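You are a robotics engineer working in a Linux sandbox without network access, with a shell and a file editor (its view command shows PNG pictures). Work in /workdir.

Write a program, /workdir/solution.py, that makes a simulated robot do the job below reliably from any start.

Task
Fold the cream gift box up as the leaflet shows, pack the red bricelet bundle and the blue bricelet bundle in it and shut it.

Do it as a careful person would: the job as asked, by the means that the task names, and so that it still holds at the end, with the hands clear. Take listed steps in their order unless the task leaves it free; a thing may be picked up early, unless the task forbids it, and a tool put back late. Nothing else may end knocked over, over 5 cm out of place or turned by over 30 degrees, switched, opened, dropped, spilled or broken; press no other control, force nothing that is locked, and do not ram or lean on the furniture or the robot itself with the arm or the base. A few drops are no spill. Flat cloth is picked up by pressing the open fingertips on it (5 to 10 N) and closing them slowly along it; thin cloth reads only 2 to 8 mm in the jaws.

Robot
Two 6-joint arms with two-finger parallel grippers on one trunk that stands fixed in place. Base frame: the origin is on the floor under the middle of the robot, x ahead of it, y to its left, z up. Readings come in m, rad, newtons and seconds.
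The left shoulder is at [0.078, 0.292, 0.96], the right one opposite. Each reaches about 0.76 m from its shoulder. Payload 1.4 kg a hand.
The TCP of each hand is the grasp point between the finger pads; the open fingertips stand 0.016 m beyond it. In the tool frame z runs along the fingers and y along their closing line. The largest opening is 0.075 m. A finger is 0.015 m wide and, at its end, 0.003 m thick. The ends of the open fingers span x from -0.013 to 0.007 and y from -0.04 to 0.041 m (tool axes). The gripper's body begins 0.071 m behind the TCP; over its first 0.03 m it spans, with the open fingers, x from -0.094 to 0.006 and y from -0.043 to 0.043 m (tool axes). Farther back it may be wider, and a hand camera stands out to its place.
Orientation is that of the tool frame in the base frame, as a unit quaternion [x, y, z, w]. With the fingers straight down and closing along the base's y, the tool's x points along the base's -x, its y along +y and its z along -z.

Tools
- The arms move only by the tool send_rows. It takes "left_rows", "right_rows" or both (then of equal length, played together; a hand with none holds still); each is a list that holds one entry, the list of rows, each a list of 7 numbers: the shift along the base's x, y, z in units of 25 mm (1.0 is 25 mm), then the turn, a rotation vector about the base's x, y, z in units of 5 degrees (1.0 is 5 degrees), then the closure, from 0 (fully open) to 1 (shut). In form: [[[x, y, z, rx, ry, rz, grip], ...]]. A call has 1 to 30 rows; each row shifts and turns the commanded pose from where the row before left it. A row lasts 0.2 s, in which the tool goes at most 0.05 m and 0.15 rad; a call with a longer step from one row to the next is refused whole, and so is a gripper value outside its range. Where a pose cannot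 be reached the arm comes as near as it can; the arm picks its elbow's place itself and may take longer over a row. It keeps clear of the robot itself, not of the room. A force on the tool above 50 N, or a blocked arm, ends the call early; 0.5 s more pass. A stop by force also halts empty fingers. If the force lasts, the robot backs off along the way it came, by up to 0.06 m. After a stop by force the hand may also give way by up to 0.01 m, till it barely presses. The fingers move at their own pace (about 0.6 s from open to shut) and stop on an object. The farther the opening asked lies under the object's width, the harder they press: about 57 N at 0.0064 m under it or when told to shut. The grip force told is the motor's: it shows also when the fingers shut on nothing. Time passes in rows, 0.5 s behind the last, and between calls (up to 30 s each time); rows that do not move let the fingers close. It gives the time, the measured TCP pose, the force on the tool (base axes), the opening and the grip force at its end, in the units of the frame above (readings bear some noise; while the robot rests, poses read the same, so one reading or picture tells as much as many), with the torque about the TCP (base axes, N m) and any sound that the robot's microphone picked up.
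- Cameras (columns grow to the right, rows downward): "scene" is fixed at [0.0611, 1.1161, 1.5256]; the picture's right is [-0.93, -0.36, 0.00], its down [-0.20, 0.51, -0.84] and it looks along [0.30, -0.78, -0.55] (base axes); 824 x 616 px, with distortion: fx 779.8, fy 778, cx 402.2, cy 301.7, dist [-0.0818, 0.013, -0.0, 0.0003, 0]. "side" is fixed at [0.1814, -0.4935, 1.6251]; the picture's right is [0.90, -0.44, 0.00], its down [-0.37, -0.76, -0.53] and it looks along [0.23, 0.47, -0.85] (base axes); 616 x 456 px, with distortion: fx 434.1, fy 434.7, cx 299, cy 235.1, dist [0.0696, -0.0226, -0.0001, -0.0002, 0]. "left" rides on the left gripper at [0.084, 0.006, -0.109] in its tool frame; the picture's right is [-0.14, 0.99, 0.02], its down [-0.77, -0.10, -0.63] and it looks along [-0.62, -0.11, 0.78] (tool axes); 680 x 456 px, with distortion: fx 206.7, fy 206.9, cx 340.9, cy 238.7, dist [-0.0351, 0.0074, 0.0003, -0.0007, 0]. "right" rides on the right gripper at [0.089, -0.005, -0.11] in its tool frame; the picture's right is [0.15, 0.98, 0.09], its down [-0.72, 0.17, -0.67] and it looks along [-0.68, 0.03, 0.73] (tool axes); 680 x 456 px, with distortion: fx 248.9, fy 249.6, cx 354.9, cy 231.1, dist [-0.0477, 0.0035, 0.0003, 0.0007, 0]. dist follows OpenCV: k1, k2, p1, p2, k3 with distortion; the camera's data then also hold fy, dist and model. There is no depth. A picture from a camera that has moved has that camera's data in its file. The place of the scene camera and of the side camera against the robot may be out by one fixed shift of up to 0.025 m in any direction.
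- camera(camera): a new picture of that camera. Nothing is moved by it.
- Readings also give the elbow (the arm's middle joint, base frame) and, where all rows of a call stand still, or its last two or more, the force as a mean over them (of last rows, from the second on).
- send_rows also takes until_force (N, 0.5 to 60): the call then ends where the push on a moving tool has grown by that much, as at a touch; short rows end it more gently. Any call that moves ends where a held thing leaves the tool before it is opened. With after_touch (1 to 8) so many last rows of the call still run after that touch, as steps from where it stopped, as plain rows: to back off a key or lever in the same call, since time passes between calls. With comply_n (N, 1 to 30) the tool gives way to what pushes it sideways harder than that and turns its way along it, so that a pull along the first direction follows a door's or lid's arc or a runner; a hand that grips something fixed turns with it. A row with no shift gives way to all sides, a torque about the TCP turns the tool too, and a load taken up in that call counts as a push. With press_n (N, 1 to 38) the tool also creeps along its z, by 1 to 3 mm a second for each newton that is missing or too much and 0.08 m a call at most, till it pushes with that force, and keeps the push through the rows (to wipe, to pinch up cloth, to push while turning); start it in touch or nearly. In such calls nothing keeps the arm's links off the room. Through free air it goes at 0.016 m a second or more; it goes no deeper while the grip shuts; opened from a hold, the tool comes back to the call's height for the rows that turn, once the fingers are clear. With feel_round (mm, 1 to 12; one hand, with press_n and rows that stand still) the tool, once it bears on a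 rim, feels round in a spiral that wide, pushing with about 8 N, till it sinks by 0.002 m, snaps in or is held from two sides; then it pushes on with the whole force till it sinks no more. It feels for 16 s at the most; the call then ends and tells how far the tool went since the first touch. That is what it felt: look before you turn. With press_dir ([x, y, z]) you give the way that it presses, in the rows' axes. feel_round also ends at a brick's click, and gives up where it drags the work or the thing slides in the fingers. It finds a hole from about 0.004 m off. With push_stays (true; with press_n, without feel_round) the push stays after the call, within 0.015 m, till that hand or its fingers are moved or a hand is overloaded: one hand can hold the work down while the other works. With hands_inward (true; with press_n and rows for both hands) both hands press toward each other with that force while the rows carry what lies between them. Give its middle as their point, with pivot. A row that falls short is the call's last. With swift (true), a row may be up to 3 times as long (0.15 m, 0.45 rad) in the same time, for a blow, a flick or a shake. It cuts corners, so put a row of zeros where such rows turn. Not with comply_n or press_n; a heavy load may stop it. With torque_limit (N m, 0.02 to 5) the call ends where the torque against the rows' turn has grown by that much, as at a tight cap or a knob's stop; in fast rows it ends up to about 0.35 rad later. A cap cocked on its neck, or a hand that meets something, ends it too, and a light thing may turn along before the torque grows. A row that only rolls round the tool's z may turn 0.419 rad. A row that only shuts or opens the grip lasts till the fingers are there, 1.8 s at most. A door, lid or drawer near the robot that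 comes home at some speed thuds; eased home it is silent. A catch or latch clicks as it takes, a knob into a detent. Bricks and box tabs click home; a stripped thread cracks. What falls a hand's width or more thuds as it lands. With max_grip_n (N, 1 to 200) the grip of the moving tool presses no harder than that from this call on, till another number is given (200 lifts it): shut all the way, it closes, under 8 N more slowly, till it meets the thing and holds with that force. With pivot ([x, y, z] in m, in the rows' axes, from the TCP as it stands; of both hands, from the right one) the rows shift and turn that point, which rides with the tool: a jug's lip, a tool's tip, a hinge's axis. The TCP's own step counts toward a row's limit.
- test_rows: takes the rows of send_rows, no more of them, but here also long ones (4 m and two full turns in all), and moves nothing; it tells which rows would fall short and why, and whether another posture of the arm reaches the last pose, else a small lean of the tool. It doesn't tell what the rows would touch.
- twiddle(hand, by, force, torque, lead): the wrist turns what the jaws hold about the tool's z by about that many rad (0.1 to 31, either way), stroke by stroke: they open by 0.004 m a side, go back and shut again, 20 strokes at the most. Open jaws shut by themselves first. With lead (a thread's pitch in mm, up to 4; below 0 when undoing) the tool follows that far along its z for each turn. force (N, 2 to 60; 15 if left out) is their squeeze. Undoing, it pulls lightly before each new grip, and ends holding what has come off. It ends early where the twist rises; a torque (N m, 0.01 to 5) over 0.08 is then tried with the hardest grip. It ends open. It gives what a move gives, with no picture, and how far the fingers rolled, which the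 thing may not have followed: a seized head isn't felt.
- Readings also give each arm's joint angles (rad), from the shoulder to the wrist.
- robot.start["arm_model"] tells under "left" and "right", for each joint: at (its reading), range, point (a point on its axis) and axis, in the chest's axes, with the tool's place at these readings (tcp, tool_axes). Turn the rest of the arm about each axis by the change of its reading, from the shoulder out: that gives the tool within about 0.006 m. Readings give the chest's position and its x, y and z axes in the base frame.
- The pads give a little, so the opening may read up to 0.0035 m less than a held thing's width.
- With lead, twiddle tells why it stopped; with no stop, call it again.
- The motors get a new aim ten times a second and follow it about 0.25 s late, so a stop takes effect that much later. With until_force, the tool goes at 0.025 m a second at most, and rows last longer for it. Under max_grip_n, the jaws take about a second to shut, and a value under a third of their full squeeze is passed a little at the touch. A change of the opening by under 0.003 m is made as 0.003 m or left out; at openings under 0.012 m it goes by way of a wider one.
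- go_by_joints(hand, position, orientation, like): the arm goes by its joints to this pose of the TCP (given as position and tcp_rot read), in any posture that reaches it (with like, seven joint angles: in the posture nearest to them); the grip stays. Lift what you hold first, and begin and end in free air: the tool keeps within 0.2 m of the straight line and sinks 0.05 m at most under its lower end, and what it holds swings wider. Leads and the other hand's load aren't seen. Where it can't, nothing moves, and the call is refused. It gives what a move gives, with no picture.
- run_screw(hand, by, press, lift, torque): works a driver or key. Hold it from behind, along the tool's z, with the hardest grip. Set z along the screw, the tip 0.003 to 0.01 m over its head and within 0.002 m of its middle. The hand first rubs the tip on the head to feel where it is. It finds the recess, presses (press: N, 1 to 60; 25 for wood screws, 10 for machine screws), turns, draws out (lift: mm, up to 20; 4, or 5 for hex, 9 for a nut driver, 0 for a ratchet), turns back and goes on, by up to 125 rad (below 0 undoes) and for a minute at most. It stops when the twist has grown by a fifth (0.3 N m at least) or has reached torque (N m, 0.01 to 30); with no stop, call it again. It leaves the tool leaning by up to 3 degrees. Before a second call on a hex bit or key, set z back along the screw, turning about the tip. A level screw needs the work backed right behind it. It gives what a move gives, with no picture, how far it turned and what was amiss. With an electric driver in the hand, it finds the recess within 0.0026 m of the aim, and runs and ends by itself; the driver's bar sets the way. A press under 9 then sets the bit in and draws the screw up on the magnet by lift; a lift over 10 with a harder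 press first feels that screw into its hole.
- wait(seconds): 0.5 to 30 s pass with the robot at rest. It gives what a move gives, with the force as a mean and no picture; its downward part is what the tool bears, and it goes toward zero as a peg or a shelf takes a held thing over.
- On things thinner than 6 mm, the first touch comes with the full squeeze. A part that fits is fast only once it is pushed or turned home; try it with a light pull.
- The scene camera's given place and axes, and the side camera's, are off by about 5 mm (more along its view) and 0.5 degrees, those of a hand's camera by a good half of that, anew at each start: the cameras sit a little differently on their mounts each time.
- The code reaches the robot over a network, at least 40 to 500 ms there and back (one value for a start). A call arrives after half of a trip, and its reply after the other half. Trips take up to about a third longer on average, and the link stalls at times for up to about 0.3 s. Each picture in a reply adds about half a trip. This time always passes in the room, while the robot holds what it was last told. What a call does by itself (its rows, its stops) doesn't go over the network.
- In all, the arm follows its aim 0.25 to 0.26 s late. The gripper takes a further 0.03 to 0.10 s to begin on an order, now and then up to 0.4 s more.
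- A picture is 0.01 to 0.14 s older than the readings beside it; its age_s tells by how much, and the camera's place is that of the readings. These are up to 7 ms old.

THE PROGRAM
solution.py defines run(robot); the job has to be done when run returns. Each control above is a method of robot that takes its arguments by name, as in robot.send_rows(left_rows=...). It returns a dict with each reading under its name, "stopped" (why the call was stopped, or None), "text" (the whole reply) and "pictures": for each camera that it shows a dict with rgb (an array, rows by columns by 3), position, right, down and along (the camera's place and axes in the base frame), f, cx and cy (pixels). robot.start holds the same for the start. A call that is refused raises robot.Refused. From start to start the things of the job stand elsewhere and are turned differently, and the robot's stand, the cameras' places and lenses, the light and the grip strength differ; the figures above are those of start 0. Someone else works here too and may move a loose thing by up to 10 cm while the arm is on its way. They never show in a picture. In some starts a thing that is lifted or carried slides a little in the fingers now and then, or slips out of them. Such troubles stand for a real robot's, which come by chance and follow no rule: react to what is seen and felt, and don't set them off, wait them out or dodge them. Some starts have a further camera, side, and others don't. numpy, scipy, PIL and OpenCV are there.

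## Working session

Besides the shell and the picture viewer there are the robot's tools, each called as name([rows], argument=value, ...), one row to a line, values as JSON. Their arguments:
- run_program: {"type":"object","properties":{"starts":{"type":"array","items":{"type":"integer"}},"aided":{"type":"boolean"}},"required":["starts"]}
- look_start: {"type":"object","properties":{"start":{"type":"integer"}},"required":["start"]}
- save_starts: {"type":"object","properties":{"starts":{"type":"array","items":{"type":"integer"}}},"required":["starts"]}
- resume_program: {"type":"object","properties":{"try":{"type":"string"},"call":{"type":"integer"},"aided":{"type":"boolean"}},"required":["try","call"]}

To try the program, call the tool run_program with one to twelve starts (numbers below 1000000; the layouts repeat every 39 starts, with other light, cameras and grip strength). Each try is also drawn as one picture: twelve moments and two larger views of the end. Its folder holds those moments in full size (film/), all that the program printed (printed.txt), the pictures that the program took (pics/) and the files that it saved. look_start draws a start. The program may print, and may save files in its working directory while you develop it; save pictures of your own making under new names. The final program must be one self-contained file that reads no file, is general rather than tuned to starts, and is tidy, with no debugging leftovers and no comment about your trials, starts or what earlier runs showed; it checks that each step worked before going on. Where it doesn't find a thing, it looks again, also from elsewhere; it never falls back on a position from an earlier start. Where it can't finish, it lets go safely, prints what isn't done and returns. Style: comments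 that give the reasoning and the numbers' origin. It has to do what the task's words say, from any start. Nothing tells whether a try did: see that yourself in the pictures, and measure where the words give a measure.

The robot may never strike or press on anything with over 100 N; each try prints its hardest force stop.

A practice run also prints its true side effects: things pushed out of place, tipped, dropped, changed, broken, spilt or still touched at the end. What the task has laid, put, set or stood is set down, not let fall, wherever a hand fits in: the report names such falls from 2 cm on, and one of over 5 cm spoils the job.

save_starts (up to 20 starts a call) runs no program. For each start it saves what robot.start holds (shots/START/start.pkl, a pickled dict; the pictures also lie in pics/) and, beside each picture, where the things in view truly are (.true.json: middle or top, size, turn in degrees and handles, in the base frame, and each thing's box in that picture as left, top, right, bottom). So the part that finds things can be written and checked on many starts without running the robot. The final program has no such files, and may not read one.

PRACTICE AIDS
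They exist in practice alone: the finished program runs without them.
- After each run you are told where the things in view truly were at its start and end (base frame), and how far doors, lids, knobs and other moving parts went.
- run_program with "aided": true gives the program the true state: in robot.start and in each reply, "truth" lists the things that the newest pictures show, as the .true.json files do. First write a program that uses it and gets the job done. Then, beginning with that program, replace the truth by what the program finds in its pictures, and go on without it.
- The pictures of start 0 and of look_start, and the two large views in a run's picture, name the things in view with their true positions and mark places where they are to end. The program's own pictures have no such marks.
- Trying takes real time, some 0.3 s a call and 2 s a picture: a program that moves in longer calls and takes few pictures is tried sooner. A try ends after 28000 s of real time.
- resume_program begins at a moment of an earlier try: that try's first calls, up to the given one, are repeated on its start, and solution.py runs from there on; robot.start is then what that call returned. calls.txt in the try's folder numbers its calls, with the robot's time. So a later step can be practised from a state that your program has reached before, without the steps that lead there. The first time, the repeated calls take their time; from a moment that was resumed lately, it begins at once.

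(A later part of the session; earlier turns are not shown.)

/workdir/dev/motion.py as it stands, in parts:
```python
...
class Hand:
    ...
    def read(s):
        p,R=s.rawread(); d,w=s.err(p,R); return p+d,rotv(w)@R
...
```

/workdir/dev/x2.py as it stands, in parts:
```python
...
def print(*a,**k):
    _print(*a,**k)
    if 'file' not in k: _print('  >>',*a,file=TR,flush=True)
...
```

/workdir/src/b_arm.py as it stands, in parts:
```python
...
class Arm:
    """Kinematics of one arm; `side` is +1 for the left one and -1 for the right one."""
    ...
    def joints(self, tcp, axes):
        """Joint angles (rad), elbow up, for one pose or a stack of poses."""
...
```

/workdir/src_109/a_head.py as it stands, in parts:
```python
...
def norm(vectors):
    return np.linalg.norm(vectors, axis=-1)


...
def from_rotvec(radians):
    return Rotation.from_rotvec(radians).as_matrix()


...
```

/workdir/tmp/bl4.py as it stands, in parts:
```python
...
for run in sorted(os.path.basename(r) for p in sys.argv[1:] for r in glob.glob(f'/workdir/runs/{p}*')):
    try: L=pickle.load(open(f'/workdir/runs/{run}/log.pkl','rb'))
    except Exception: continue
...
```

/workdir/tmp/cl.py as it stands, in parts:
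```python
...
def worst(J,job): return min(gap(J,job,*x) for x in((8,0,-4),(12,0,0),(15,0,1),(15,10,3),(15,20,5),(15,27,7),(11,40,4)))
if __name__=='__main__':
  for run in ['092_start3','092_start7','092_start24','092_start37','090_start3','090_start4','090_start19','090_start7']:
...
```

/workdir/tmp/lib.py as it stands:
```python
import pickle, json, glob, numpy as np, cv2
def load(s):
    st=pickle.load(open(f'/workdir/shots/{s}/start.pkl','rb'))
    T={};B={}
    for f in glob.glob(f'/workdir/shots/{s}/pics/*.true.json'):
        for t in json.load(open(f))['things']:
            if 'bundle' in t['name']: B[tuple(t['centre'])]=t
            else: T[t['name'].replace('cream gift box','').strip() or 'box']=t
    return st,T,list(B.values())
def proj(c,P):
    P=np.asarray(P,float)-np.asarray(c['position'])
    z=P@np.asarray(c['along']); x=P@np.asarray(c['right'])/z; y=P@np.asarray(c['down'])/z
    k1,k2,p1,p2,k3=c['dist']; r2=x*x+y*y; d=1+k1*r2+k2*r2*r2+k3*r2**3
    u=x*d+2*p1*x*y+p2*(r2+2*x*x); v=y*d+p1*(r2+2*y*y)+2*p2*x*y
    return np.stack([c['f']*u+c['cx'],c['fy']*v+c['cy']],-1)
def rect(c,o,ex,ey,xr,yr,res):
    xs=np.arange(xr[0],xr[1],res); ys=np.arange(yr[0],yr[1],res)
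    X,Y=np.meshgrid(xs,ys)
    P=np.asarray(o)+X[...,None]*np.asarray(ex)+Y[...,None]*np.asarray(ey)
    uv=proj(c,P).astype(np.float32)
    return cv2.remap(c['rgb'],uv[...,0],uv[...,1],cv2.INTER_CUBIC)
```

```bash
cd /workdir && head -3 runs/112_start32/trace.txt | cut -c1-200; grep survey runs/112_start*/trace.txt | cut -c1-110; python3 tmp/lv2.py 112_start32 300 313; echo;  python3 tmp/lv2.py 112_start14 330 369
```

```text
#69 survey 150,187,45 151,188 2,4,-1 -1,2,-1 |  | d0,0,-0 | -209,-295,209 67,364,171
== 0 the near side wall up #69
#69 aside 520,424 112 |  | d0,0,-0 | -209,-295,209 67,364,171
runs/112_start14/trace.txt:#69 survey 172,181,52 171,181 10,1,3 1,1,0 |  | d0,0,0 | -291,-477,213 -3,415,172
runs/112_start18/trace.txt:#69 survey 156,165,47 156,165 2,2,-1 -1,-2,0 |  | d0,0,-0 | 97,-268,171 -134,411,20
runs/112_start22/trace.txt:#69 survey 159,185,50 160,186 0,1,0 2,3,-1 |  | d0,0,-0 | -20,-233,216 44,475,172
runs/112_start32/trace.txt:#69 survey 150,187,45 151,188 2,4,-1 -1,2,-1 |  | d0,0,-0 | -209,-295,209 67,364,17
runs/112_start37/trace.txt:#69 survey 167,173,47 169,173 13,0,-5 2,0,0 |  | d0,0,0 | 5,-334,171 -406,477,218
runs/112_start38/trace.txt:#69 survey 174,185,54 174,185 -1,-1,1 2,2,1 |  | d0,0,0 | -151,-406,207 115,380,170
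#300 t628 box 0,0,0 |r -5,-213,12 -5,-189,36 w34 F1,-1,2 |l -100,12,66 -55,12,66 w45 F-7,7,-1 | lfe=93 ls=90 lbe=93 rfe=93 rs=91 rbe=93 
#301 t632 box -3,-3,0 t4 |r -2,-210,12 -2,-186,36 w34 F1,0,2 |l -74,15,44 w2 F6,-6,0 | ls=88 
#302 t633 box -2,0,0 t4 |r -4,-176,9 -4,-152,32 w34 F6,-4,-2 |l -75,14,44 w2 F4,-6,-1 |  
#303 t636 box -3,2,0 t4 |r -4,-175,8 -4,-151,32 w34 F5,-1,-3 |l -86,9,82 -56,9,82 w30 F-1,-1,-1 | fw=2 bw=2 l=2 
#304 t638 box -3,3,0 t4 |r -4,-176,9 -4,-152,32 w34 F5,-2,-2 |l 1,39,15 w0 F1,-1,2 |  
#305 t641 box -3,2,0 |r -4,-175,8 -4,-151,32 w34 F4,-2,-2 |l 0,45,-4 w0 F-2,1,25 | fw=10 wt=5 iw=4 bw=0 l=-0 
#306 t646 box -3,2,0 |r -3,-86,83 -4,-53,87 w34 F-7,-3,0 |l -1,45,-4 w0 F-2,0,25 | fw=90 wt=7 iw=6 
#307 t647 box -3,2,0 |r -3,-63,82 -3,-30,86 w34 F-7,-6,0 |l -1,45,-4 w0 F-2,1,24 | wt=25 iw=13 
#308 t648 box -2,2,0 |r -3,-47,70 -3,-14,75 w34 F2,-2,2 |l -1,45,-4 w0 F-2,1,24 | fw=82 wt=32 iw=2 
#309 t649 box -2,2,0 |r -6,-37,52 -7,-4,58 w34 F1,1,1 |l -2,45,-4 w0 F-2,1,24 | fw=47 wt=17 iw=-1 
#310 t650 box -2,2,0 |r -10,-42,36 -10,-9,41 w34 F0,1,2 |l -1,45,-4 w0 F-1,0,24 |  
#311 t653 box -2,2,0 |r -10,-42,36 -10,-9,41 w34 F1,0,2 |l -1,45,-4 w0 F-2,1,24 |  
#312 t656 box -2,2,0 |r -5,-149,69 -6,-116,72 w34 F2,2,0 |l -2,45,-4 w0 F-2,1,25 | fw=42 
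#313 t659 box -2,2,0 |r -4,-148,88 -4,-115,91 w34 F-1,2,-3 |l -3,45,88 w0 F-1,0,-2 |  

#330 t753 box 0,0,0 t4 |r -8,-192,11 -9,-168,36 w34 F4,-3,-2 |l -1,32,16 w0 F3,-2,2 | lbe=92 bw=2 rbe=93 ls=89 rs=90 lfe=93 fw=2 rfe=93 
#331 t756 box 0,-1,0 |r -8,-191,11 -9,-167,36 w34 F5,-3,-3 |l -7,38,-6 w0 F-3,0,24 | bw=0 fw=8 wt=4 iw=3 
#332 t761 box 0,-1,0 |r -6,-88,101 -7,-54,106 w34 F-6,-4,0 |l -7,38,-6 w0 F-2,1,23 | fw=84 wt=8 iw=7 
#333 t762 box 0,0,0 |r -6,-65,95 -7,-31,100 w34 F-10,-8,0 |l -7,37,-6 w0 F-3,0,23 | fw=91 wt=15 iw=13 
#334 t764 box 0,0,0 |r -7,-52,85 -7,-18,90 w34 F-1,-5,3 |l -7,37,-6 w0 F-3,0,23 | wt=33 
#335 t765 box 0,0,0 |r -7,-44,75 -8,-11,80 w34 F-2,-3,4 |l -7,37,-6 w0 F-2,0,24 | wt=47 
#336 t766 box 0,0,0 |r -7,-41,68 -8,-7,73 w34 F0,-1,4 |l -7,37,-6 w0 F-2,1,24 | wt=56 
#337 t767 box 0,0,0 |r -7,-41,62 -8,-8,68 w34 F4,0,5 |l -7,37,-6 w0 F-2,1,24 | wt=61 
#338 t769 box 0,0,0 |r -8,-43,57 -9,-9,62 w34 F-4,-3,5 |l -7,37,-6 w0 F-2,0,25 | wt=68 
#339 t770 box 0,0,0 |r -10,-46,48 -10,-12,53 w34 F-1,-1,6 |l -7,37,-6 w0 F-2,0,24 | fw=87 wt=83 
#340 t771 box 0,0,0 |r -9,-50,42 -10,-17,46 w34 F1,0,4 |l -7,37,-6 w0 F-2,1,24 | fw=86 wt=92 
#341 t773 box 0,0,0 |r -9,-50,42 -10,-17,46 w34 F1,1,5 |l -7,37,-6 w0 F-3,1,24 |  
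#342 t776 box 0,0,0 |r -10,-152,79 -10,-118,82 w34 F6,2,0 |l -7,37,-6 w0 F-3,2,24 | lfe=91 fw=48 wt=49 iw=1 rfe=91 
#343 t779 box 0,0,0 |r -8,-154,93 -9,-120,96 w34 F-1,0,-2 |l -5,38,85 w0 F-5,2,-2 |  
#344 t782 box 0,0,0 |r -8,-154,93 -9,-120,96 w34 F0,1,-2 |l -27,198,139 w0 F4,-2,-2 |  
#345 t784 box 0,0,0 |r -28,-96,145 w0 F-1,0,-1 |l -27,198,139 w0 F5,-4,1 |  
#346 t784 box 0,0,0 |r -28,-96,145 w0 F1,0,0 |l -27,198,139 w0 F5,-2,0 |  
#351 t789 box 0,0,0 |r -8,-158,19 -8,-107,75 w75 F1,-1,3 |l -27,198,139 w0 F6,-2,0 | fw=46 
#352 t792 box 0,0,0 |r -8,-158,19 -8,-107,75 w75 F1,-1,3 |l 0,29,17 w0 F2,0,2 |  
#353 t795 box 0,-1,0 |r -8,-157,19 -8,-106,75 w75 F1,0,2 |l -6,35,-6 w0 F-1,0,23 |  
#354 t798 box 0,-1,0 |r -9,-94,52 -10,-45,109 w75 F1,-2,-2 |l -6,36,-6 w0 F1,1,24 | fw=85 
#355 t800 box 0,-1,0 |r -10,-94,51 -11,-60,118 w75 F3,-2,5 |l -6,36,-6 w0 F0,0,23 |  
#356 t801 box 0,-1,0 |r -10,-94,51 -11,-60,118 w75 F1,-2,5 |l -6,36,-6 w0 F-1,1,22 |  
#357 t803 box 0,-1,0 |r -11,-92,52 -12,-64,108 w63 F-5,0,5 |l -6,36,-6 w0 F0,1,24 |  
#358 t804 box 0,-1,0 |r -11,-92,53 -11,-69,99 w52 F-6,0,6 |l -6,36,-6 w0 F-1,0,23 |  
#359 t806 box 0,-1,0 |r -10,-91,54 -11,-73,90 w41 F1,-1,4 |l -6,36,-6 w0 F-1,0,23 | wt=55 
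#360 t809 box 0,-1,0 |r -9,-83,49 -9,-42,51 w41 F-9,-5,4 |l -6,36,-6 w0 F0,0,23 | fw=88 wt=85 iw=5 
#361 t811 box 0,-1,0 |r -8,-83,47 -8,-48,49 w35 F2,2,9 |l -6,36,-6 w0 F0,1,24 | fw=90 wt=88 
#362 t812 box 0,-1,0 |r -8,-83,45 -8,-48,47 w35 F3,2,12 |l -6,36,-6 w0 F0,1,22 | wt=94 
#363 t813 box 0,-1,0 |r -8,-83,44 -9,-48,46 w35 F-2,1,14 |l -6,36,-6 w0 F-1,0,22 | wt=97 
#364 t814 box 0,-1,0 |r -9,-83,43 -9,-48,45 w35 F-1,-1,16 |l -6,36,-6 w0 F-1,0,24 |  
#365 t815 box 0,-1,0 |r -9,-82,42 -9,-48,44 w35 F0,1,19 |l -6,36,-6 w0 F-1,0,22 |  
#366 t816 box 0,-1,0 |r -9,-82,41 -10,-47,43 w35 F-2,-1,22 |l -6,36,-6 w0 F-1,0,24 |  
#367 t817 box 0,-1,0 |r -10,-82,40 -10,-47,42 w35 F-1,0,24 |l -6,36,-6 w0 F0,1,24 |  
#368 t818 box 0,-1,0 |r -11,-82,38 -12,-47,41 w35 F0,0,26 |l -6,36,-6 w0 F-1,0,24 |  
#369 t821 box 0,-1,0 |r -8,-81,50 -9,-46,52 w35 F1,1,3 |l -1,34,3 w0 F-1,1,0 | wt=84 iw=3 
```

```bash
cd /workdir && sed -n 1,110p src/c_box.py
```

```text
# --------------------------------------------------------------------------------------
# The box
# --------------------------------------------------------------------------------------

NEAR, FAR = -1, 1
CARD = 0.003    # thickness of the card
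RIM = 0.0068    # the strip between the front wall and the inner wall


class Panel(NamedTuple):
    parent: object
    hinge: np.ndarray      # a point on its crease, in the flat blank
    out: np.ndarray        # from the crease into the panel
    corners: np.ndarray


class Pattern:
    """The die cut of the blank for a width, depth and height.

    Box frame: the origin is under the middle of the floor, y points to the lid, x along the
    front wall. The allowances, in mm, are read off rectified pictures of the flat blank.
    """

    def __init__(self, width, depth, height):
        self.size = np.array([width, depth, height])
        w, d, h = self.size * [500, 500, 1000]
        ear = d - 3.2
        front_ear, back_ear = -ear - 0.72 * w, ear + h + 6
        rim, inner = -d - h, -d - h - RIM * 1000
        end = inner - h + 2
        lid, flap, wing = d + h, 3 * d + h - 10, w - 4.4
        wing_edge = wing + h - 8.5
        wall_cut = [(w + h, -ear), (w + h, ear)]
        front_ear_cut = [(w + 4, front_ear), (w + h - 13, front_ear),
                         (w + h - 2, front_ear + 20), (w + h - 2, -ear)]
        back_ear_cut = [(w + h - 2, ear), (w + h - 2, back_ear - 20),
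                        (w + h - 13, back_ear), (w + 4, back_ear)]
        inner_cut = [(w - 4.5, end), (w - 2, inner)]
        wing_cut = [(wing, lid), ((wing + wing_edge) / 2, lid + 17), (wing_edge, lid + h),
                    (wing_edge, flap - 21), (wing, flap - 7)]
        flap_cut = [(wing - 3, flap), (wing - 16, flap + h - 9)]
        tab_cut = [(0.34 * w, end), (0.35 * w, end - 3), (0.75 * w, end - 3), (0.76 * w, end)]

        def metres(points):
            return np.c_[np.array(points) / 1000, np.full(len(points), CARD / 2)]

        def whole(half):
            return metres(half + [(-x, y) for x, y in half[::-1]])

        def across(parent, y, half):
            return Panel(parent, metres([(0, y)])[0], LEFT * np.sign(y), whole(half))

        self.outline = whole(tab_cut + inner_cut + [(w - 2, rim), (w + 4, rim)] + front_ear_cut
                             + wall_cut + back_ear_cut + wing_cut + [(wing, flap)] + flap_cut)
        self.panels = {
            "floor": Panel(None, NONE, LEFT, whole([(w, -d), (w, d)])),
            "front": across("floor", -d, [(w - 2, rim), (w - 2, -d)]),
            "rim": across("front", rim, [(w - 2, inner), (w - 2, rim)]),
            "inner": across("rim", inner, inner_cut),
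            "back": across("floor", d, [(w - 2, d), (w - 2, lid)]),
            "lid": across("back", lid, [(wing, lid), (wing, flap)]),
            "flap": across("lid", flap, flap_cut)}
        for side in (NEAR, FAR):
            flip = np.array([side, 1, 1])
            for name, parent, hinge, out, corners in (
                    ("wall", "floor", (w, 0), AHEAD, [(w, -ear)] + wall_cut + [(w, ear)]),
                    ("front ear", ("wall", side), (w, -ear), -LEFT, [(w + 4, -ear)] + front_ear_cut),
                    ("back ear", ("wall", side), (w, ear), LEFT, back_ear_cut + [(w + 4, ear)]),
                    ("wing", "lid", (wing, lid), AHEAD, wing_cut)):
                self.panels[name, side] = Panel(
                    parent, metres([hinge])[0] * flip, out * flip, (metres(corners) * flip)[::side])


def edge_stations(corners, step=0.006):
    """Weights that give evenly spread points on a polygon's longer sides, and their directions."""
    points, directions = [], []
    ends = np.eye(len(corners))
    for first, second in zip(ends, np.roll(ends, -1, axis=0)):
        length = norm((second - first) @ corners)
        count = int(length / step) - 1
        for part in np.arange(1, count + 1) / (count + 1) if count > 0 else ():
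            points.append(first + (second - first) * part)
            directions.append((second - first) / length)
    return np.array(points), np.array(directions)


class Box:
    """Where the box lies, and how far each crease is folded.

    The blank is symmetric, so x may always point away from the robot: with the lid to the
    robot's right (`way` is -1) the box frame is the mirror image of the one with it to the left.
    """

    def __init__(self, pattern, centre, yaw):
        self.pattern, self.centre = pattern, centre
        self.width, self.depth, self.height = pattern.size
        self.way = 1 if cos(yaw) > 0 else -1
        self.yaw = wrapped(yaw, 180)
        self.folds = dict.fromkeys(pattern.panels, 0.0)
        self.stations = {name: [weights @ panel.corners for weights in edge_stations(panel.corners, 0.008)]
                         for name, panel in pattern.panels.items()}

    def axes_at(self, yaw):
        return yawed(yaw) * [1, self.way, 1]

    @property
    def axes(self):
        return self.axes_at(self.yaw)

    @property
```

```bash
cd /workdir && cat tmp/jq.py; cat dev/wrap.py; cat tmp/off.py; ls runs | tail -30
```

```text
# commanded vs measured joints: python3 tmp/jq.py RUN hand a b
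import sys,pickle,glob
exec(open('/workdir/tmp/off.py').read())
np.set_printoptions(precision=3); L=pickle.load(open(f'/workdir/runs/{sys.argv[1]}/log.pkl','rb')); h=sys.argv[2]; a,b=map(int,sys.argv[3:5])
rd=lambda r:(np.array(r[h+'_position'],float),Rotation.from_quat(r[h+'_tcp_rot']).as_matrix())
cmd=rd(L[0][2]); arm=Arm(1 if h=='left' else -1)
for i,(name,kw,r) in enumerate(L):
    if name=='go_by_joints' and kw['hand']==h: cmd=rd(r)
    if name=='send_rows':
        if h+'_rows' in kw:
            p,R=cmd
            for x in np.array(kw[h+'_rows'][0]): p=p+x[:3]*.025; R=from_rotvec(np.radians(x[3:6]*5))@R
            cmd=p,R
        if r.get('stopped'): cmd=rd(r)
        if a<=i<=b: q=arm.joints(*rd(r)); print(i,np.round(q,2),np.round(arm.joints(*cmd)-q,3),np.round((cmd[0]-rd(r)[0])*1000))
import pickle, traceback, sys, os, time as _time
class Spy:
    """dev: logs every call"""
    def __init__(s,robot): s.r=robot; s.start=robot.start; s.Refused=robot.Refused; s.log=[('start',{},s.slim(robot.start))]; s.n=0; s.T={}; s.fresh=set(); s.note(robot.start)
    def slim(s,r): return {**r,'pictures':{k:{a:b for a,b in v.items() if a!='rgb'} for k,v in (r.get('pictures') or {}).items()}}
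    def note(s,r):
        if r.get('truth'): s.fresh=set(); s.B=[]
        for t in r.get('truth',[]):
            if 'bundle' in t['name']: s.B.append(t); continue
            if 'cream gift box' not in t['name']: continue
            k=t['name'].replace('cream gift box','').strip() or 'box'; s.T[k]=t; s.fresh.add(k)
    def __getattr__(s,name):
        def call(**kw):
            r=getattr(s.r,name)(**kw); s.n+=1; s.log.append((name,kw,s.slim(r))); s.note(r)
            if 'short by' in r['text']: print('   !!',[l[:6]+l[60:] for l in r['text'].split('\n') if 'short by' in l])
            if r.get('heard'): print('   HEARD',s.n,r['heard'])
            return r
        return call
def run(robot):
    global SPY
    SPY=Spy(robot)
    try: main(SPY)
    except Exception: print(traceback.format_exc(limit=-4)[-900:])
    finally: pickle.dump(SPY.log,open('log.pkl','wb'))
def snapshot(J):
    b=J.box
    return dict(hands=[{k:tuple(v) if k=='sent' else v for k,v in vars(h).items() if k not in('rig','arm')} for h in J.rig.hands],fixed=J.rig.fixed_cameras,clicks=J.rig.clicks,size=b.pattern.size,box={k:getattr(b,k) for k in('centre','yaw','way','folds')},table=vars(J.table),bundles={k:tuple(v) for k,v in J.bundles.items()},g=J.g,clarity=J.clarity)
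def restore(J,d):
    for h,x in zip(J.rig.hands,d['hands']): vars(h).update(x); h.sent=Pose(*h.sent[:2],h.jaws); h.twist=NONE
    J.rig.fixed_cameras,J.rig.clicks,J.g=d['fixed'],d['clicks'],d['g']
    J.box=Box(Pattern(*d['size']),NONE,0); vars(J.box).update(d['box']); J.hands=[BoxHand(h,J.box) for h in J.rig.hands[::-J.box.way]]
    J.clarity=d.get('clarity',.35); J.table=Table.__new__(Table); vars(J.table).update(d['table']); J.bundles={k:Bundle(*v) for k,v in d['bundles'].items()}
"""offline helpers"""
import sys,glob,time,pickle,json; sys.path.insert(0,'/workdir/tmp')
from lib import load
for f in sorted(glob.glob('/workdir/src/[a-y]_*.py')): exec(compile(open(f).read(),f,'exec'))
np.set_printoptions(precision=1,suppress=True,linewidth=200)
def truthpose(T):
    b=T['box']; c=np.array(b['centre'][:2]); k=next(k for k in('lid flap','lid','back wall','front wall') if k in T); v=(np.array(T[k]['centre'][:2])-c)*(-1 if k=='front wall' else 1)
    H=np.mean([2*np.linalg.norm(np.subtract(T[q]['centre'],T[q]['pivot'])) for q in('left side','right side','front wall','back wall') if q in T])
    return np.array([*c,b['foot_top_z'][0]]),np.degrees(np.arctan2(v[1],v[0]))-90,np.array([b['size'][0],b['size'][1],H])
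class Still:
    def __init__(s,st): s.start=st
    def camera(s,camera): return s.start
class Replay:
    """plays back a logged run; motion calls just advance"""
    Refused=RuntimeError
    def __init__(s,run):
        s.dir=glob.glob(f'/workdir/runs/{run}')[0]; s.log=pickle.load(open(s.dir+'/log.pkl','rb')); s.start=s.log[0][2]; s.i=0
        s.cams=[i for i,e in enumerate(s.log) if e[0]=='camera']
        fs=sorted((f for f in glob.glob(s.dir+'/pics/*.png')),key=lambda f:int(f.split('/')[-1].split('_')[0])); s.files=dict(zip(s.cams,fs[-len(s.cams):]))
    def send_rows(s,**k):
        if s.i+1<len(s.log) and s.log[s.i+1][0]!='camera': s.i+=1
        return s.log[s.i][2]
    def camera(s,camera):
        s.i=next(i for i in s.cams if i>s.i); r=dict(s.log[s.i][2]); r['pictures']={camera:dict(r['pictures'][camera],rgb=cv2.imread(s.files[s.i])[...,::-1])}; return r
102_start16
102_start18
102_start21
102_start22
102_start23
102_start25
102_start26
102_start28
103_start18
104_start18
105_start18
106_start18
107_start18
108_start18
109_start14
109_start22
109_start23
109_start30
109_start31
109_start32
109_start35
109_start36
110_start32
111_start32
112_start14
112_start18
112_start22
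112_start32
112_start37
112_start38
```

```bash
cd /workdir && cat > tmp/fr.py <<'E'
import sys,pickle,glob
exec(open('/workdir/tmp/off.py').read())
def data(run,h):
    L=pickle.load(open(f'{run}/log.pkl','rb'))
    rd=lambda r:(np.array(r[h+'_position'],float),Rotation.from_quat(r[h+'_tcp_rot']).as_matrix())
    cmd=rd(L[0][2]); arm=Arm(1 if h=='left' else -1); tr=np.zeros(6); q0=arm.joints(*cmd); out=[]; ok=True
    z=[t for t in L[0][2]['truth'] if t['name']=='cream gift box'][0]['foot_top_z'][0]
    for i,(name,kw,r) in enumerate(L):
        if name=='go_by_joints' and kw['hand']==h: cmd=rd(r); ok=True; out.append(None)
        if name=='send_rows':
            if h+'_rows' in kw:
                p,R=cmd
                for x in np.array(kw[h+'_rows'][0]):
                    p=p+x[:3]*.025; R=from_rotvec(np.radians(x[3:6]*5))@R; q=arm.joints(p,R); tr=np.clip(tr+(q-q0)/.012,-1,1); q0=q
                cmd=p,R
                if ok and rd(r)[0][2]>z+.09 and not r.get('stopped') and norm(cmd[0]-rd(r)[0])<.025: out.append((i,tr.copy(),arm.joints(*cmd)-arm.joints(*rd(r)),arm.joints(*rd(r))))
            if r.get('stopped') or 'short by' in r['text']: ok=False
    return out
if __name__=='__main__':
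  for run in sorted(glob.glob('/workdir/runs/112_*')+glob.glob('/workdir/runs/109_*')):
    for h in('left','right'):
        D=data(run,h); D=D[:D.index(None)] if None in D else D
        T=np.array([d[1] for d in D]); E=np.array([d[2] for d in D]); s=''
        res=[]
        for j in range(6):
            A=np.c_[T[:,j],np.ones(len(T))]; c=np.linalg.lstsq(A,E[:,j],rcond=None)[0]; res.append([*c,np.std(E[:,j]-A@c)])
        res=np.round(np.array(res).T*1000).astype(int)
        print(run[-11:],h[0],len(D),'fr',res[0],'sag',res[1],'sd',res[2])
E
python3 tmp/fr.py; python3 tmp/jq.py 112_start14 right 343 360
```

```text
109_start14 l 18 fr [ 4 13  9  5  6  6] sag [-1 -2 -1  1  1  0] sd [2 3 5 4 3 3]
109_start14 r 19 fr [ 4 11  6  5  8  6] sag [-1 -2  2 -3  1  1] sd [2 3 6 5 4 3]
109_start22 l 54 fr [ 5 13 10  8  5  4] sag [ 0 -3  0  1  1 -1] sd [4 5 8 5 4 4]
109_start22 r 56 fr [ 2 14  6  5  6  6] sag [  1   4 -11   4  -1   1] sd [ 3 11 19 11  3  4]
109_start23 l 53 fr [ 3 15 11  7  4  5] sag [ 0 -1  0 -1  2 -1] sd [2 4 5 4 4 4]
109_start23 r 56 fr [ 6 13 10  6  8  7] sag [-2  0 -3 -1 -1 -2] sd [ 3  5  6  4 10  5]
109_start30 l 36 fr [ 3 12 10  7  5  8] sag [-1  1 -4 -1  1 -2] sd [4 5 8 6 4 4]
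109_start30 r 73 fr [ 3 14 12  8  5  6] sag [ -1   6 -17   8   0  -3] sd [ 4  8 14  9  8  5]
109_start31 l 57 fr [ 3 12  8  8  4  6] sag [ 1 -2 -2  0  3 -1] sd [3 4 7 4 5 3]
109_start31 r 63 fr [ 6 15 10  7  6  6] sag [-1 -2 -3  2 -3 -3] sd [ 5  5  7  7 12  6]
109_start32 l 29 fr [ 4 13 11  8  5  6] sag [ 0 -3  2 -2  1 -1] sd [2 6 6 5 4 3]
109_start32 r 31 fr [ 3 12 10  6  5  5] sag [-1  2 -4  2 -1  0] sd [3 6 8 6 3 4]
109_start35 l 70 fr [ 3 12 10  8  5  4] sag [-1 -3  1  1  3 -1] sd [3 6 6 4 4 4]
109_start35 r 74 fr [ 3 14 12  6  7  7] sag [  0   1 -13  13  -4   2] sd [ 4  6  9  9 11  5]
109_start36 l 75 fr [ 4 11  9  6  4  6] sag [-2 -2 -1  0  0 -3] sd [ 3  7 13  8  8  4]
109_start36 r 130 fr [ 4 12  9 11  9  6] sag [ 2  2 -1 -6 -6  0] sd [ 5  7 10 16 17  6]
112_start14 l 18 fr [ 3 11  9  6  5  6] sag [-1 -2  0  1  1  1] sd [2 3 6 5 3 3]
112_start14 r 19 fr [ 4 12  7  7  6  7] sag [-1 -2  1 -2  1  0] sd [2 4 6 5 3 3]
112_start18 l 65 fr [ 4 13 11  6  4  7] sag [-1 -1 -2  3  1 -4] sd [3 6 8 6 5 4]
112_start18 r 71 fr [ 4 12 10  6  6  7] sag [ 1 -3  1  1 -3 -1] sd [ 4  4  6  6 10  6]
112_start22 l 34 fr [ 5 11  7  7  7  6] sag [-1 -1 -2  1  1 -1] sd [4 4 8 5 4 4]
112_start22 r 32 fr [ 2 12  8  5  7  5] sag [ 0  0 -3  1 -1 -1] sd [ 3  6 11  7  3  5]
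112_start32 l 77 fr [ 3 14 11  7  3  5] sag [ 0  0 -3 -1  4 -1] sd [ 3  6 11  7  5  3]
112_start32 r 82 fr [ 4 12  9  6  5  6] sag [-1  1 -2 -2 -4 -2] sd [4 6 7 7 7 5]
112_start37 l 22 fr [ 4 13 10  8  7  7] sag [-1 -2  0  0 -1 -2] sd [2 4 6 6 3 3]
112_start37 r 21 fr [ 4 12  9  6  7  5] sag [ 0 -1 -2 -1 -1  0] sd [3 4 4 4 3 3]
112_start38 l 115 fr [ 4 11  7  5  6  5] sag [ 2 -4  1 -1  3  1] sd [ 3  7 11  7  4  5]
112_start38 r 171 fr [ 6 13 10  6  6  7] sag [ 3 -9  4  2 -3  2] sd [5 7 7 8 9 5]
343 [0.21 0.74 1.29 0.89 1.53 0.2 ] [-0.001  0.005 -0.021  0.009 -0.003 -0.002] [3. 1. 3.]
344 [0.21 0.74 1.29 0.89 1.53 0.2 ] [-0.001  0.005 -0.021  0.009 -0.003 -0.002] [3. 1. 3.]
345 [ 0.32  0.68  1.2   1.04  1.49 -0.07] [ 0.005  0.002 -0.002  0.003 -0.004 -0.006] [-1.  2. -0.]
346 [ 0.32  0.67  1.2   1.04  1.49 -0.07] [ 0.005  0.004 -0.007  0.006  0.001 -0.002] [-1.  2. -0.]
351 [-0.05  0.88  1.5   0.55  0.77  0.05] [-0.003  0.045 -0.02   0.023 -0.011 -0.012] [ -5.  -0. -13.]
352 [-0.05  0.88  1.5   0.55  0.77  0.05] [-0.003  0.045 -0.02   0.023 -0.011 -0.012] [ -5.  -0. -13.]
353 [-0.05  0.88  1.5   0.55  0.77  0.05] [-0.003  0.045 -0.02   0.023 -0.011 -0.012] [ -5.  -0. -13.]
354 [0.08 0.79 1.55 0.45 0.76 0.24] [ 0.018  0.012 -0.022  0.021 -0.015 -0.005] [-3.  9.  1.]
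355 [0.01 0.86 1.58 0.35 0.51 0.23] [ 0.011  0.066 -0.019  0.041  0.032 -0.036] [-10.   1. -29.]
356 [0.01 0.86 1.58 0.36 0.51 0.23] [ 0.011  0.064 -0.015  0.036  0.032 -0.034] [-10.   1. -29.]
357 [0.01 0.87 1.57 0.36 0.5  0.22] [ 0.01   0.061 -0.022  0.034  0.045 -0.035] [ -7.   0. -28.]
358 [0.   0.89 1.56 0.37 0.51 0.21] [ 0.008  0.063 -0.03   0.034  0.043 -0.043] [ -5.  -1. -27.]
359 [-0.    0.9   1.55  0.37  0.5   0.2 ] [ 0.006  0.06  -0.032  0.035  0.052 -0.045] [ -3.  -2. -27.]
360 [0.38 0.89 1.21 0.82 1.6  0.37] [ 0.004  0.061 -0.028  0.021  0.004  0.008] [ -6.  -1. -21.]
```

```bash
cd /workdir && ls runs/112_start14 runs/112_start14/film; cat runs/112_start14/calls.txt | sed -n '355,357p' | cut -c1-200; python3 - <<'E'
import pickle
L=pickle.load(open('/workdir/runs/112_start14/log.pkl','rb'))
for i in (0,350):
  for t in L[i][2]['truth']:
    if 'gift box ' not in t['name']: print(i,t['name'],t.get('centre'),t.get('size'),t.get('yaw'))
print(L[356][2]['right_position'])
E
```

```text
runs/112_start14:
calls.txt
film
film.png
log.pkl
looks.pkl
pics
printed.txt
solution.py
state0.pkl
state1.pkl
state2.pkl
state3.pkl
state4.pkl
state5.pkl
state6.pkl
state7.pkl
trace.txt

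runs/112_start14/film:
00_0s.png
01_58s.png
02_115s.png
03_178s.png
04_287s.png
05_413s.png
06_587s.png
07_692s.png
08_827s.png
09_894s.png
10_1019s.png
11_1142s.png
355 799.6 s send_rows
356 801.0 s send_rows
357 802.9 s send_rows
0 cream gift box [0.478, 0.112, 0.739] [0.171, 0.181, 0.003] 14.0
0 bricelet bundle [0.663, -0.253, 0.75] [0.116, 0.049, 0.025] 64.0
0 bricelet bundle [0.36, 0.529, 0.75] [0.116, 0.049, 0.025] -3.0
350 cream gift box [0.51, -0.06, 0.739] [0.171, 0.181, 0.003] 0.0
350 bricelet bundle [0.663, -0.253, 0.75] [0.116, 0.049, 0.025] 64.0
350 bricelet bundle [0.36, 0.529, 0.75] [0.116, 0.049, 0.025] -3.0
[0.4923, -0.1449, 0.8326]
```

View /workdir/runs/112_start14/film/08_827s.png

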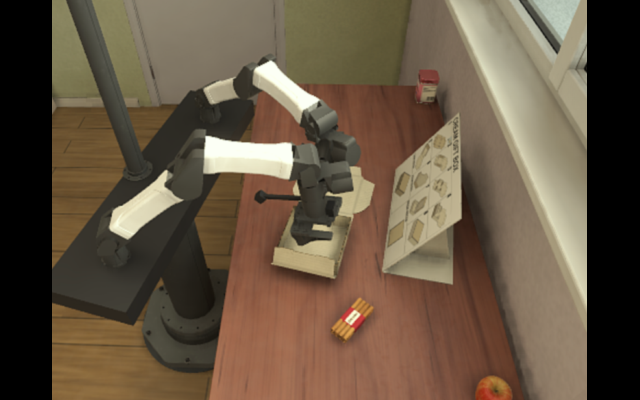

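```bash
cd /workdir && cat > tmp/s7.py <<'E'
import glob,re,sys
for d in sorted(g for r in sys.argv[1:] for g in glob.glob(f'/workdir/runs/{r}_*')):
    t=open(d+'/trace.txt').read(); m=re.search(r'survey \d+,(\d+),(\d+)',t)
    if not m or '== 7' not in t: continue
    D,H=int(m[1]),int(m[2]); s6=t.split('== 6')[1].split('== 7')[0]; s=t.split('== 7')[1].split('== 8')[0]
    def tip(s,tag):
        m=re.search(r'#\d+ '+tag+r' .*\| (-?\d+),(-?\d+),(-?\d+) \S+\n',s); return (int(m[2])+D//2,int(m[3])-H) if m else None
    lk=re.findall(r'look q\S+ (\S+) (front~\d+ rim~\d+)',s6)
    tr=dict(re.findall(r'(front|rim)=(\d+)',s6))
    print(d[-11:],'H',H,'6up',tip(s6,'up'),'over',tip(s6,'over'),*lk[-1],*tr.values(),'| up',tip(s,'up'),'shut',tip(s,'shut'),'over',tip(s,'over'),'fails',s6.count('>> the'),s.count('>> the'))
E
python3 tmp/s7.py '09[4-9]' '10?' 112
```

```text
094_start14 H 52 6up (7, 44) over (36, -8) 410,-149,1 front~48 rim~57 51 52 | up (-2, -6) shut (-2, -9) over (-1, -10) fails 0 0
094_start27 H 53 6up (7, 41) over (27, -4) 404,-137,-2 front~50 rim~57 51 53 | up (0, -9) shut (0, -9) over (1, -10) fails 0 0
094_start29 H 54 6up (6, 44) over (37, -6) 430,-132,-1 front~48 rim~54 50 52 | up (-1, -9) shut (-2, -6) over (-1, -10) fails 0 0
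094_start34 H 45 6up (7, 33) over (31, 21) 433,-145,1 front~24 rim~42 52 18 | up (-1, -10) shut (1, 1) over (8, 1) fails 0 2
/094_start5 H 54 6up (5, 43) over (32, -3) 425,-164,1 front~48 rim~54 48 52 | up (0, -11) shut (-2, -12) over (2, -15) fails 0 0
/094_start8 H 46 6up (5, 34) over (28, -7) 400,-171,-1 front~48 rim~60 51 53 | up (-1, -10) shut (0, -7) over (-1, -9) fails 0 1
101_start11 H 47 6up (6, 35) over (31, -6) 393,-81,1 front~48 rim~54 48 51 | up (-2, -10) shut (-1, -9) over (0, -11) fails 0 0
101_start12 H 46 6up (7, 36) over (31, -5) 435,-147,-3 front~48 rim~54 48 52 | up (1, -9) shut (1, -7) over (3, -11) fails 0 0
101_start13 H 46 6up (7, 31) over (34, -6) 405,-166,3 front~50 rim~51 47 50 | up (3, -11) shut (3, -9) over (4, -12) fails 0 0
101_start15 H 54 6up (7, 46) over (44, -11) 425,-164,-2 front~48 rim~54 49 51 | up (0, -7) shut (0, -6) over (1, -9) fails 0 0
101_start20 H 46 6up (5, 34) over (38, -6) 406,143,3 front~16 rim~72 40 39 | up (-4, -10) shut (-3, -10) over (-3, -10) fails 2 0
101_start34 H 45 6up (7, 32) over (36, -6) 438,-123,7 front~48 rim~51 48 50 | up (0, -11) shut (0, -10) over (1, -11) fails 0 0
/101_start6 H 49 6up (3, 35) over (36, -10) 390,73,0 front~44 rim~57 47 49 | up (-4, -12) shut (-2, -11) over (-2, -11) fails 0 0
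/101_start8 H 46 6up (5, 32) over (40, -6) 410,-149,5 front~48 rim~54 50 49 | up (-1, -10) shut (-1, -7) over (-1, -8) fails 0 0
102_start16 H 52 6up (6, 37) over (34, -8) 438,-149,-4 front~48 rim~54 49 51 | up (-1, -11) shut (-1, -8) over (-1, -12) fails 0 0
102_start18 H 47 6up (6, 35) over (34, -7) 390,-59,-3 front~48 rim~9 50 52 | up (-2, -10) shut (-3, -10) over (-2, -10) fails 0 0
102_start21 H 46 6up (8, 37) over (34, -5) 393,-47,-1 front~50 rim~48 48 50 | up (0, -7) shut (0, -6) over (1, -8) fails 0 0
102_start22 H 49 6up (6, 41) over (43, -11) 413,-151,1 front~48 rim~57 51 51 | up (-1, -6) shut (-1, -9) over (-1, -10) fails 0 0
102_start23 H 46 6up (5, 33) over (35, -3) 398,-87,2 front~46 rim~60 49 48 | up (-1, -9) shut (1, -7) over (-2, -9) fails 0 0
102_start25 H 51 6up (6, 39) over (35, -4) 393,-26,-4 front~48 rim~9 48 50 | up (-2, -9) shut (-2, -12) over (-2, -11) fails 0 0
102_start26 H 46 6up (4, 30) over (37, -7) 402,-175,0 front~72 rim~6 50 47 | up (-1, -11) shut (-1, -8) over (-1, -10) fails 0 0
102_start28 H 47 6up (5, 38) over (40, -4) 420,146,2 front~48 rim~51 48 48 | up (0, -8) shut (0, -5) over (-2, -7) fails 0 0
109_start14 H 52 6up (7, 43) over (45, -9) 494,-66,0 front~50 rim~48 49 48 | up (-1, -9) shut (5, 4) over (12, -4) fails 0 6
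109_start22 H 50 6up (5, 37) over (42, -6) 438,-47,-6 front~50 rim~48 50 46 | up (-2, -6) shut (-2, -10) over (1, -10) fails 0 0
109_start23 H 46 6up (7, 36) over (35, -5) 381,-168,0 front~50 rim~48 47 51 | up (2, -10) shut (3, -9) over (3, -10) fails 0 0
109_start30 H 45 6up (7, 32) over (43, -7) 441,-74,-5 front~72 rim~6 49 46 | up (1, -11) shut (1, -12) over (3, -12) fails 0 0
109_start31 H 45 6up (4, 30) over (38, -12) 387,-180,0 front~42 rim~63 46 51 | up (-1, -10) shut (-1, -11) over (0, -12) fails 0 0
109_start35 H 49 6up (5, 34) over (41, -5) 390,-163,5 front~38 rim~60 48 48 | up (-4, -15) shut (-5, -14) over (-3, -15) fails 0 0
109_start36 H 49 6up (5, 40) over (41, -6) 484,-32,0 front~48 rim~54 51 48 | up (-2, -11) shut (-1, -6) over (-1, -8) fails 0 0
112_start14 H 52 6up (7, 49) over (46, -10) 496,-64,0 front~50 rim~48 48 48 | up (0, 0) shut (3, 1) over (11, -3) fails 0 6
112_start18 H 47 6up (5, 33) over (33, -6) 394,-166,5 front~46 rim~57 47 52 | up (-2, -10) shut (-1, -10) over (0, -10) fails 0 0
112_start32 H 45 6up (9, 38) over (52, -9) 482,-64,-1 front~40 rim~18 42 17 | up (8, -3) shut (4, -13) over (11, -17) fails 0 6
112_start37 H 47 6up (5, 39) over (35, -8) 512,-71,-1 front~54 rim~42 47 50 | up (-1, -7) shut (0, -9) over (4, -11) fails 0 1
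112_start38 H 54 6up (2, 40) over (44, -6) 378,-163,5 front~50 rim~51 50 47 | up (-2, -9) shut (-1, -12) over (1, -12) fails 0 0
```

```bash
cd /workdir && sed -n '1,40p' runs/112_start22/trace.txt | cut -c1-220; for s in 14 18 32 37 38; do echo $s; sed -n '/== 0/,/== 2/p' runs/112_start$s/trace.txt | grep -E "scoop|>>|==|look.*W~" | cut -c1-130; done
```

```text
#69 survey 159,185,50 160,186 0,1,0 2,3,-1 |  | d0,0,-0 | -20,-233,216 44,475,172
== 0 the near side wall up #69
#69 aside 388,556 59 |  | d0,0,-0 | -20,-233,216 44,475,172
#73 close 0,-2 |  | d0,0,-0 | -20,-233,216 31,480,74
#75 grip 48.6 |  | d0,0,-0 | -20,-233,216 26,480,1
#77 above 48.6 |  | d0,0,-0 | -20,-233,216 -34,748,17
#78 down 48.6 |  | d0,0,-0 | -20,-233,216 -33,748,2
#89 moved 0,0 |  | d0,-1,-0 | 81,-335,170 -102,600,219
#92 moved 0,-1 |  | d0,-1,-0 | -21,-234,216 -38,742,173
#92 look q0.31 343,-190,-6 |  | d0,-1,-0
#108 moved 0,0 |  | d0,0,-0 | -22,-577,171 -138,374,216
#111 moved 0,0 |  | d0,0,-0 | -116,-463,217 -57,512,171
#111 look q0.34 425,42,-2 |  | d0,0,-0
#127 moved 0,0 |  | d-2,-3,-0 | -28,-678,173 -135,275,216
#127 look q0.31 428,142,-1 |  | d-2,-3,-0
#132 down  |  | d-2,-4,-0 | -141,26,2 41,21,-10
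  >>    !! ['right ow 2 (row 2: the arm would meet the other arm; short by 0.012 m and 0.017 rad)']
  >> the near side wall up: right hand out of reach, approached as far as the arm can: row 2 (row 2: the arm would meet the other arm; short by 0.012 m and 0.017 rad)
#137 fix step 3.45 |  | d5,-6,1 | -124,11,110 38,20,120
#138 fix step 13 |  | d5,-6,1 | -123,11,110 37,36,121
#148 moved 0,0 |  | d-3,-2,-0 | -48,-668,176 -133,286,215
#148 look q0.31 435,138,0 nW~0 nFE~0 nBE~0 |  | d-3,-2,-0
#164 moved 0,-1 |  | d-4,-4,-1 | -49,-677,179 -120,285,218
#164 look q0.30 424,141,1 |  | d-4,-4,-1
#169 down  |  | d-2,-4,0 | -144,26,3 42,25,-10
  >>    !! ['right ow 2 (row 2: the arm would meet the other arm; short by 0.006 m and 0.017 rad)']
  >> the near side wall up: right hand out of reach, approached as far as the arm can: row 2 (row 2: the arm would meet the other arm; short by 0.006 m and 0.017 rad)
#174 fix step 3.73 |  | d3,-7,1 | -121,15,122 38,26,121
#175 fix step 2.94 |  | d3,-7,1 | -120,15,122 37,43,123
#185 moved 0,0 |  | d-3,-3,-1 | -77,-667,179 -116,290,216
#185 look q0.30 431,137,3 nW~0 nFE~0 nBE~0 |  | d-3,-3,-1
#195 fix step 10.4 |  | d-4,-2,-1 | 2,-93,150 0,202,140
#202 moved 0,0 |  | d-1,-2,0 | -20,-675,174 -128,278,217
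#202 look q0.33 422,139,-1 |  | d-1,-2,0
#207 down  |  | d1,-3,0 | -144,22,2 42,24,-10
  >>    !! ['right ow 1 (row 1: the arm would meet the other arm; short by 0.009 m and 0.017 rad)']
  >> the near side wall up: right hand out of reach, approached as far as the arm can: row 1 (row 1: the arm would meet the other arm; short by 0.009 m and 0.017 rad)
#212 fix step 3.61 |  | d7,-4,2 | -119,7,117 38,23,119
#213 fix step 6.69 |  | d7,-4,2 | -119,8,117 38,39,121
#223 moved 0,0 |  | d-3,-3,-1 | -60,-666,177 -126,288,214
14
== 0 the near side wall up #69
  >> the near side wall up: stopped in row 2 (right hand): the arm was blocked; the commanded pose is now the measured one
#99 look q0.30 465,111,13 nW~2 nFE~0 nBE~-5 |  | d0,0,0
#110 scoop 0.808 33.2 20.3 4.24 | nW=42 | d0,0,0 | -114,13,30 40,24,-13
#124 scoop 0.63 27.1 21.7 4.28 | nW=98 | d0,0,0 | -78,17,30 43,24,-9
  >> the near side wall up: the finger has lost the panel's edge
#138 look q0.30 465,111,13 nW~58 nFE~-5 nBE~0 |  | d0,0,0
#160 look q0.30 467,110,14 nW~88 nFE~-35 nBE~-30 |  | d-1,1,0
== 1 the far side wall up #160
#200 scoop 0.826 27.4 18 5.32 | fW=28 | d1,0,0 | 122,31,17 -48,28,-8
#213 scoop 0.825 27.8 25.1 2.96 | fW=38 | d1,0,0 | 121,33,20 -55,30,-14
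#236 look q0.33 387,-220,1 fW~90 nW~92 fFE~-35 fBE~-40 |  | d1,1,0
== 2 a back ear in #236
18
== 0 the near side wall up #69
#118 scoop 0.774 28.2 20.1 8.56 | nW=27 | d2,-2,0 | -106,15,22 29,21,-10
#132 scoop 0.74 29.9 23.1 4.28 | nW=42 | d3,-2,0 | -102,16,23 34,21,-7
#154 look q0.38 423,19,-4 nW~92 nFE~-35 nBE~-40 |  | d0,-2,0
== 1 the far side wall up #154
#201 scoop 0.861 31.4 20.3 6.4 | fW=33 | d1,-4,0 | 111,29,19 -42,26,-9
#214 scoop 0.772 30 25.4 2.96 | fW=51 | d1,-4,0 | 105,28,20 -48,27,-13
#237 look q0.39 394,-161,5 fW~92 nW~92 fFE~-40 fBE~-40 |  | d0,-1,0
== 2 a back ear in #237
32
== 0 the near side wall up #69
#102 scoop 0.81 24.8 19.3 8.56 | nW=25 | d2,-3,-0 | -105,22,19 36,26,-12
#117 scoop 0.788 29.7 23.6 5.6 | nW=36 | d4,-4,-0 | -101,22,22 40,26,-12
#137 look q0.39 478,-104,7 nW~94 nFE~-45 nBE~-45 | nW=92 nFE=-43 nBE=-43 | d1,0,-0
== 1 the far side wall up #137
#185 scoop 0.862 31.5 20.8 7.48 | fW=33 | d3,-2,0 | 107,29,20 -31,27,-8
#199 scoop 0.841 29.5 24.6 4.28 | fW=44 | d3,-3,0 | 106,29,20 -35,28,-12
#223 look q0.37 386,-295,0 fW~94 nW~92 fFE~-40 fBE~-45 | fW=94 fFE=-42 fBE=-42 | d1,0,0
== 2 a back ear in #223
37
== 0 the near side wall up #69
  >> the near side wall up: stopped in row 2 (right hand): the arm was blocked; the commanded pose is now the measured one
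#110 look q0.37 427,0,2 nW~6 nFE~0 nBE~0 |  | d0,-1,0
#133 scoop 1.05 49.3 18.9 1 | nW=122 | d-2,0,0 | -58,20,41 32,24,-12
  >> the near side wall up: the finger has lost the panel's edge
#146 look q0.35 409,25,3 nW~58 nFE~0 nBE~0 |  | d-2,-1,-0
#182 look q0.38 461,21,3 nW~96 nFE~-40 nBE~-45 | nW=94 nFE=-42 nBE=-42 | d-1,0,-0
== 1 the far side wall up #182
#226 scoop 0.823 27 22 5.32 | fW=28 | d1,-1,0 | 117,21,17 -51,29,-9
#240 scoop 0.824 29.1 26.7 4.28 | fW=42 | d1,-1,0 | 114,23,20 -58,29,-14
#262 look q0.38 378,-208,-4 fW~94 nW~88 fFE~-35 fBE~-40 | fW=93 fFE=-42 fBE=-42 | d-1,0,-1
== 2 a back ear in #262
38
== 0 the near side wall up #69
#161 scoop 0.863 24.4 21.5 9.64 | nW=24 | d3,1,-1 | -127,19,23 46,23,-8
#174 scoop 0.811 30.7 25.4 3.62 | nW=42 | d4,1,-1 | -119,20,29 48,25,-13
#198 look q0.37 422,-157,12 nW~92 nFE~-40 nBE~-40 |  | d1,2,0
== 1 the far side wall up #198
#228 scoop 0.851 23.7 16.8 6.4 | fW=24 | d1,0,0 | 128,29,16 -47,28,-10
#243 scoop 0.876 29.9 25.5 4.94 | fW=38 | d0,0,0 | 125,28,24 -52,29,-13
#268 look q0.37 378,-159,5 fW~92 nW~92 fFE~-40 fBE~-40 |  | d1,0,0
== 2 a back ear in #268
```

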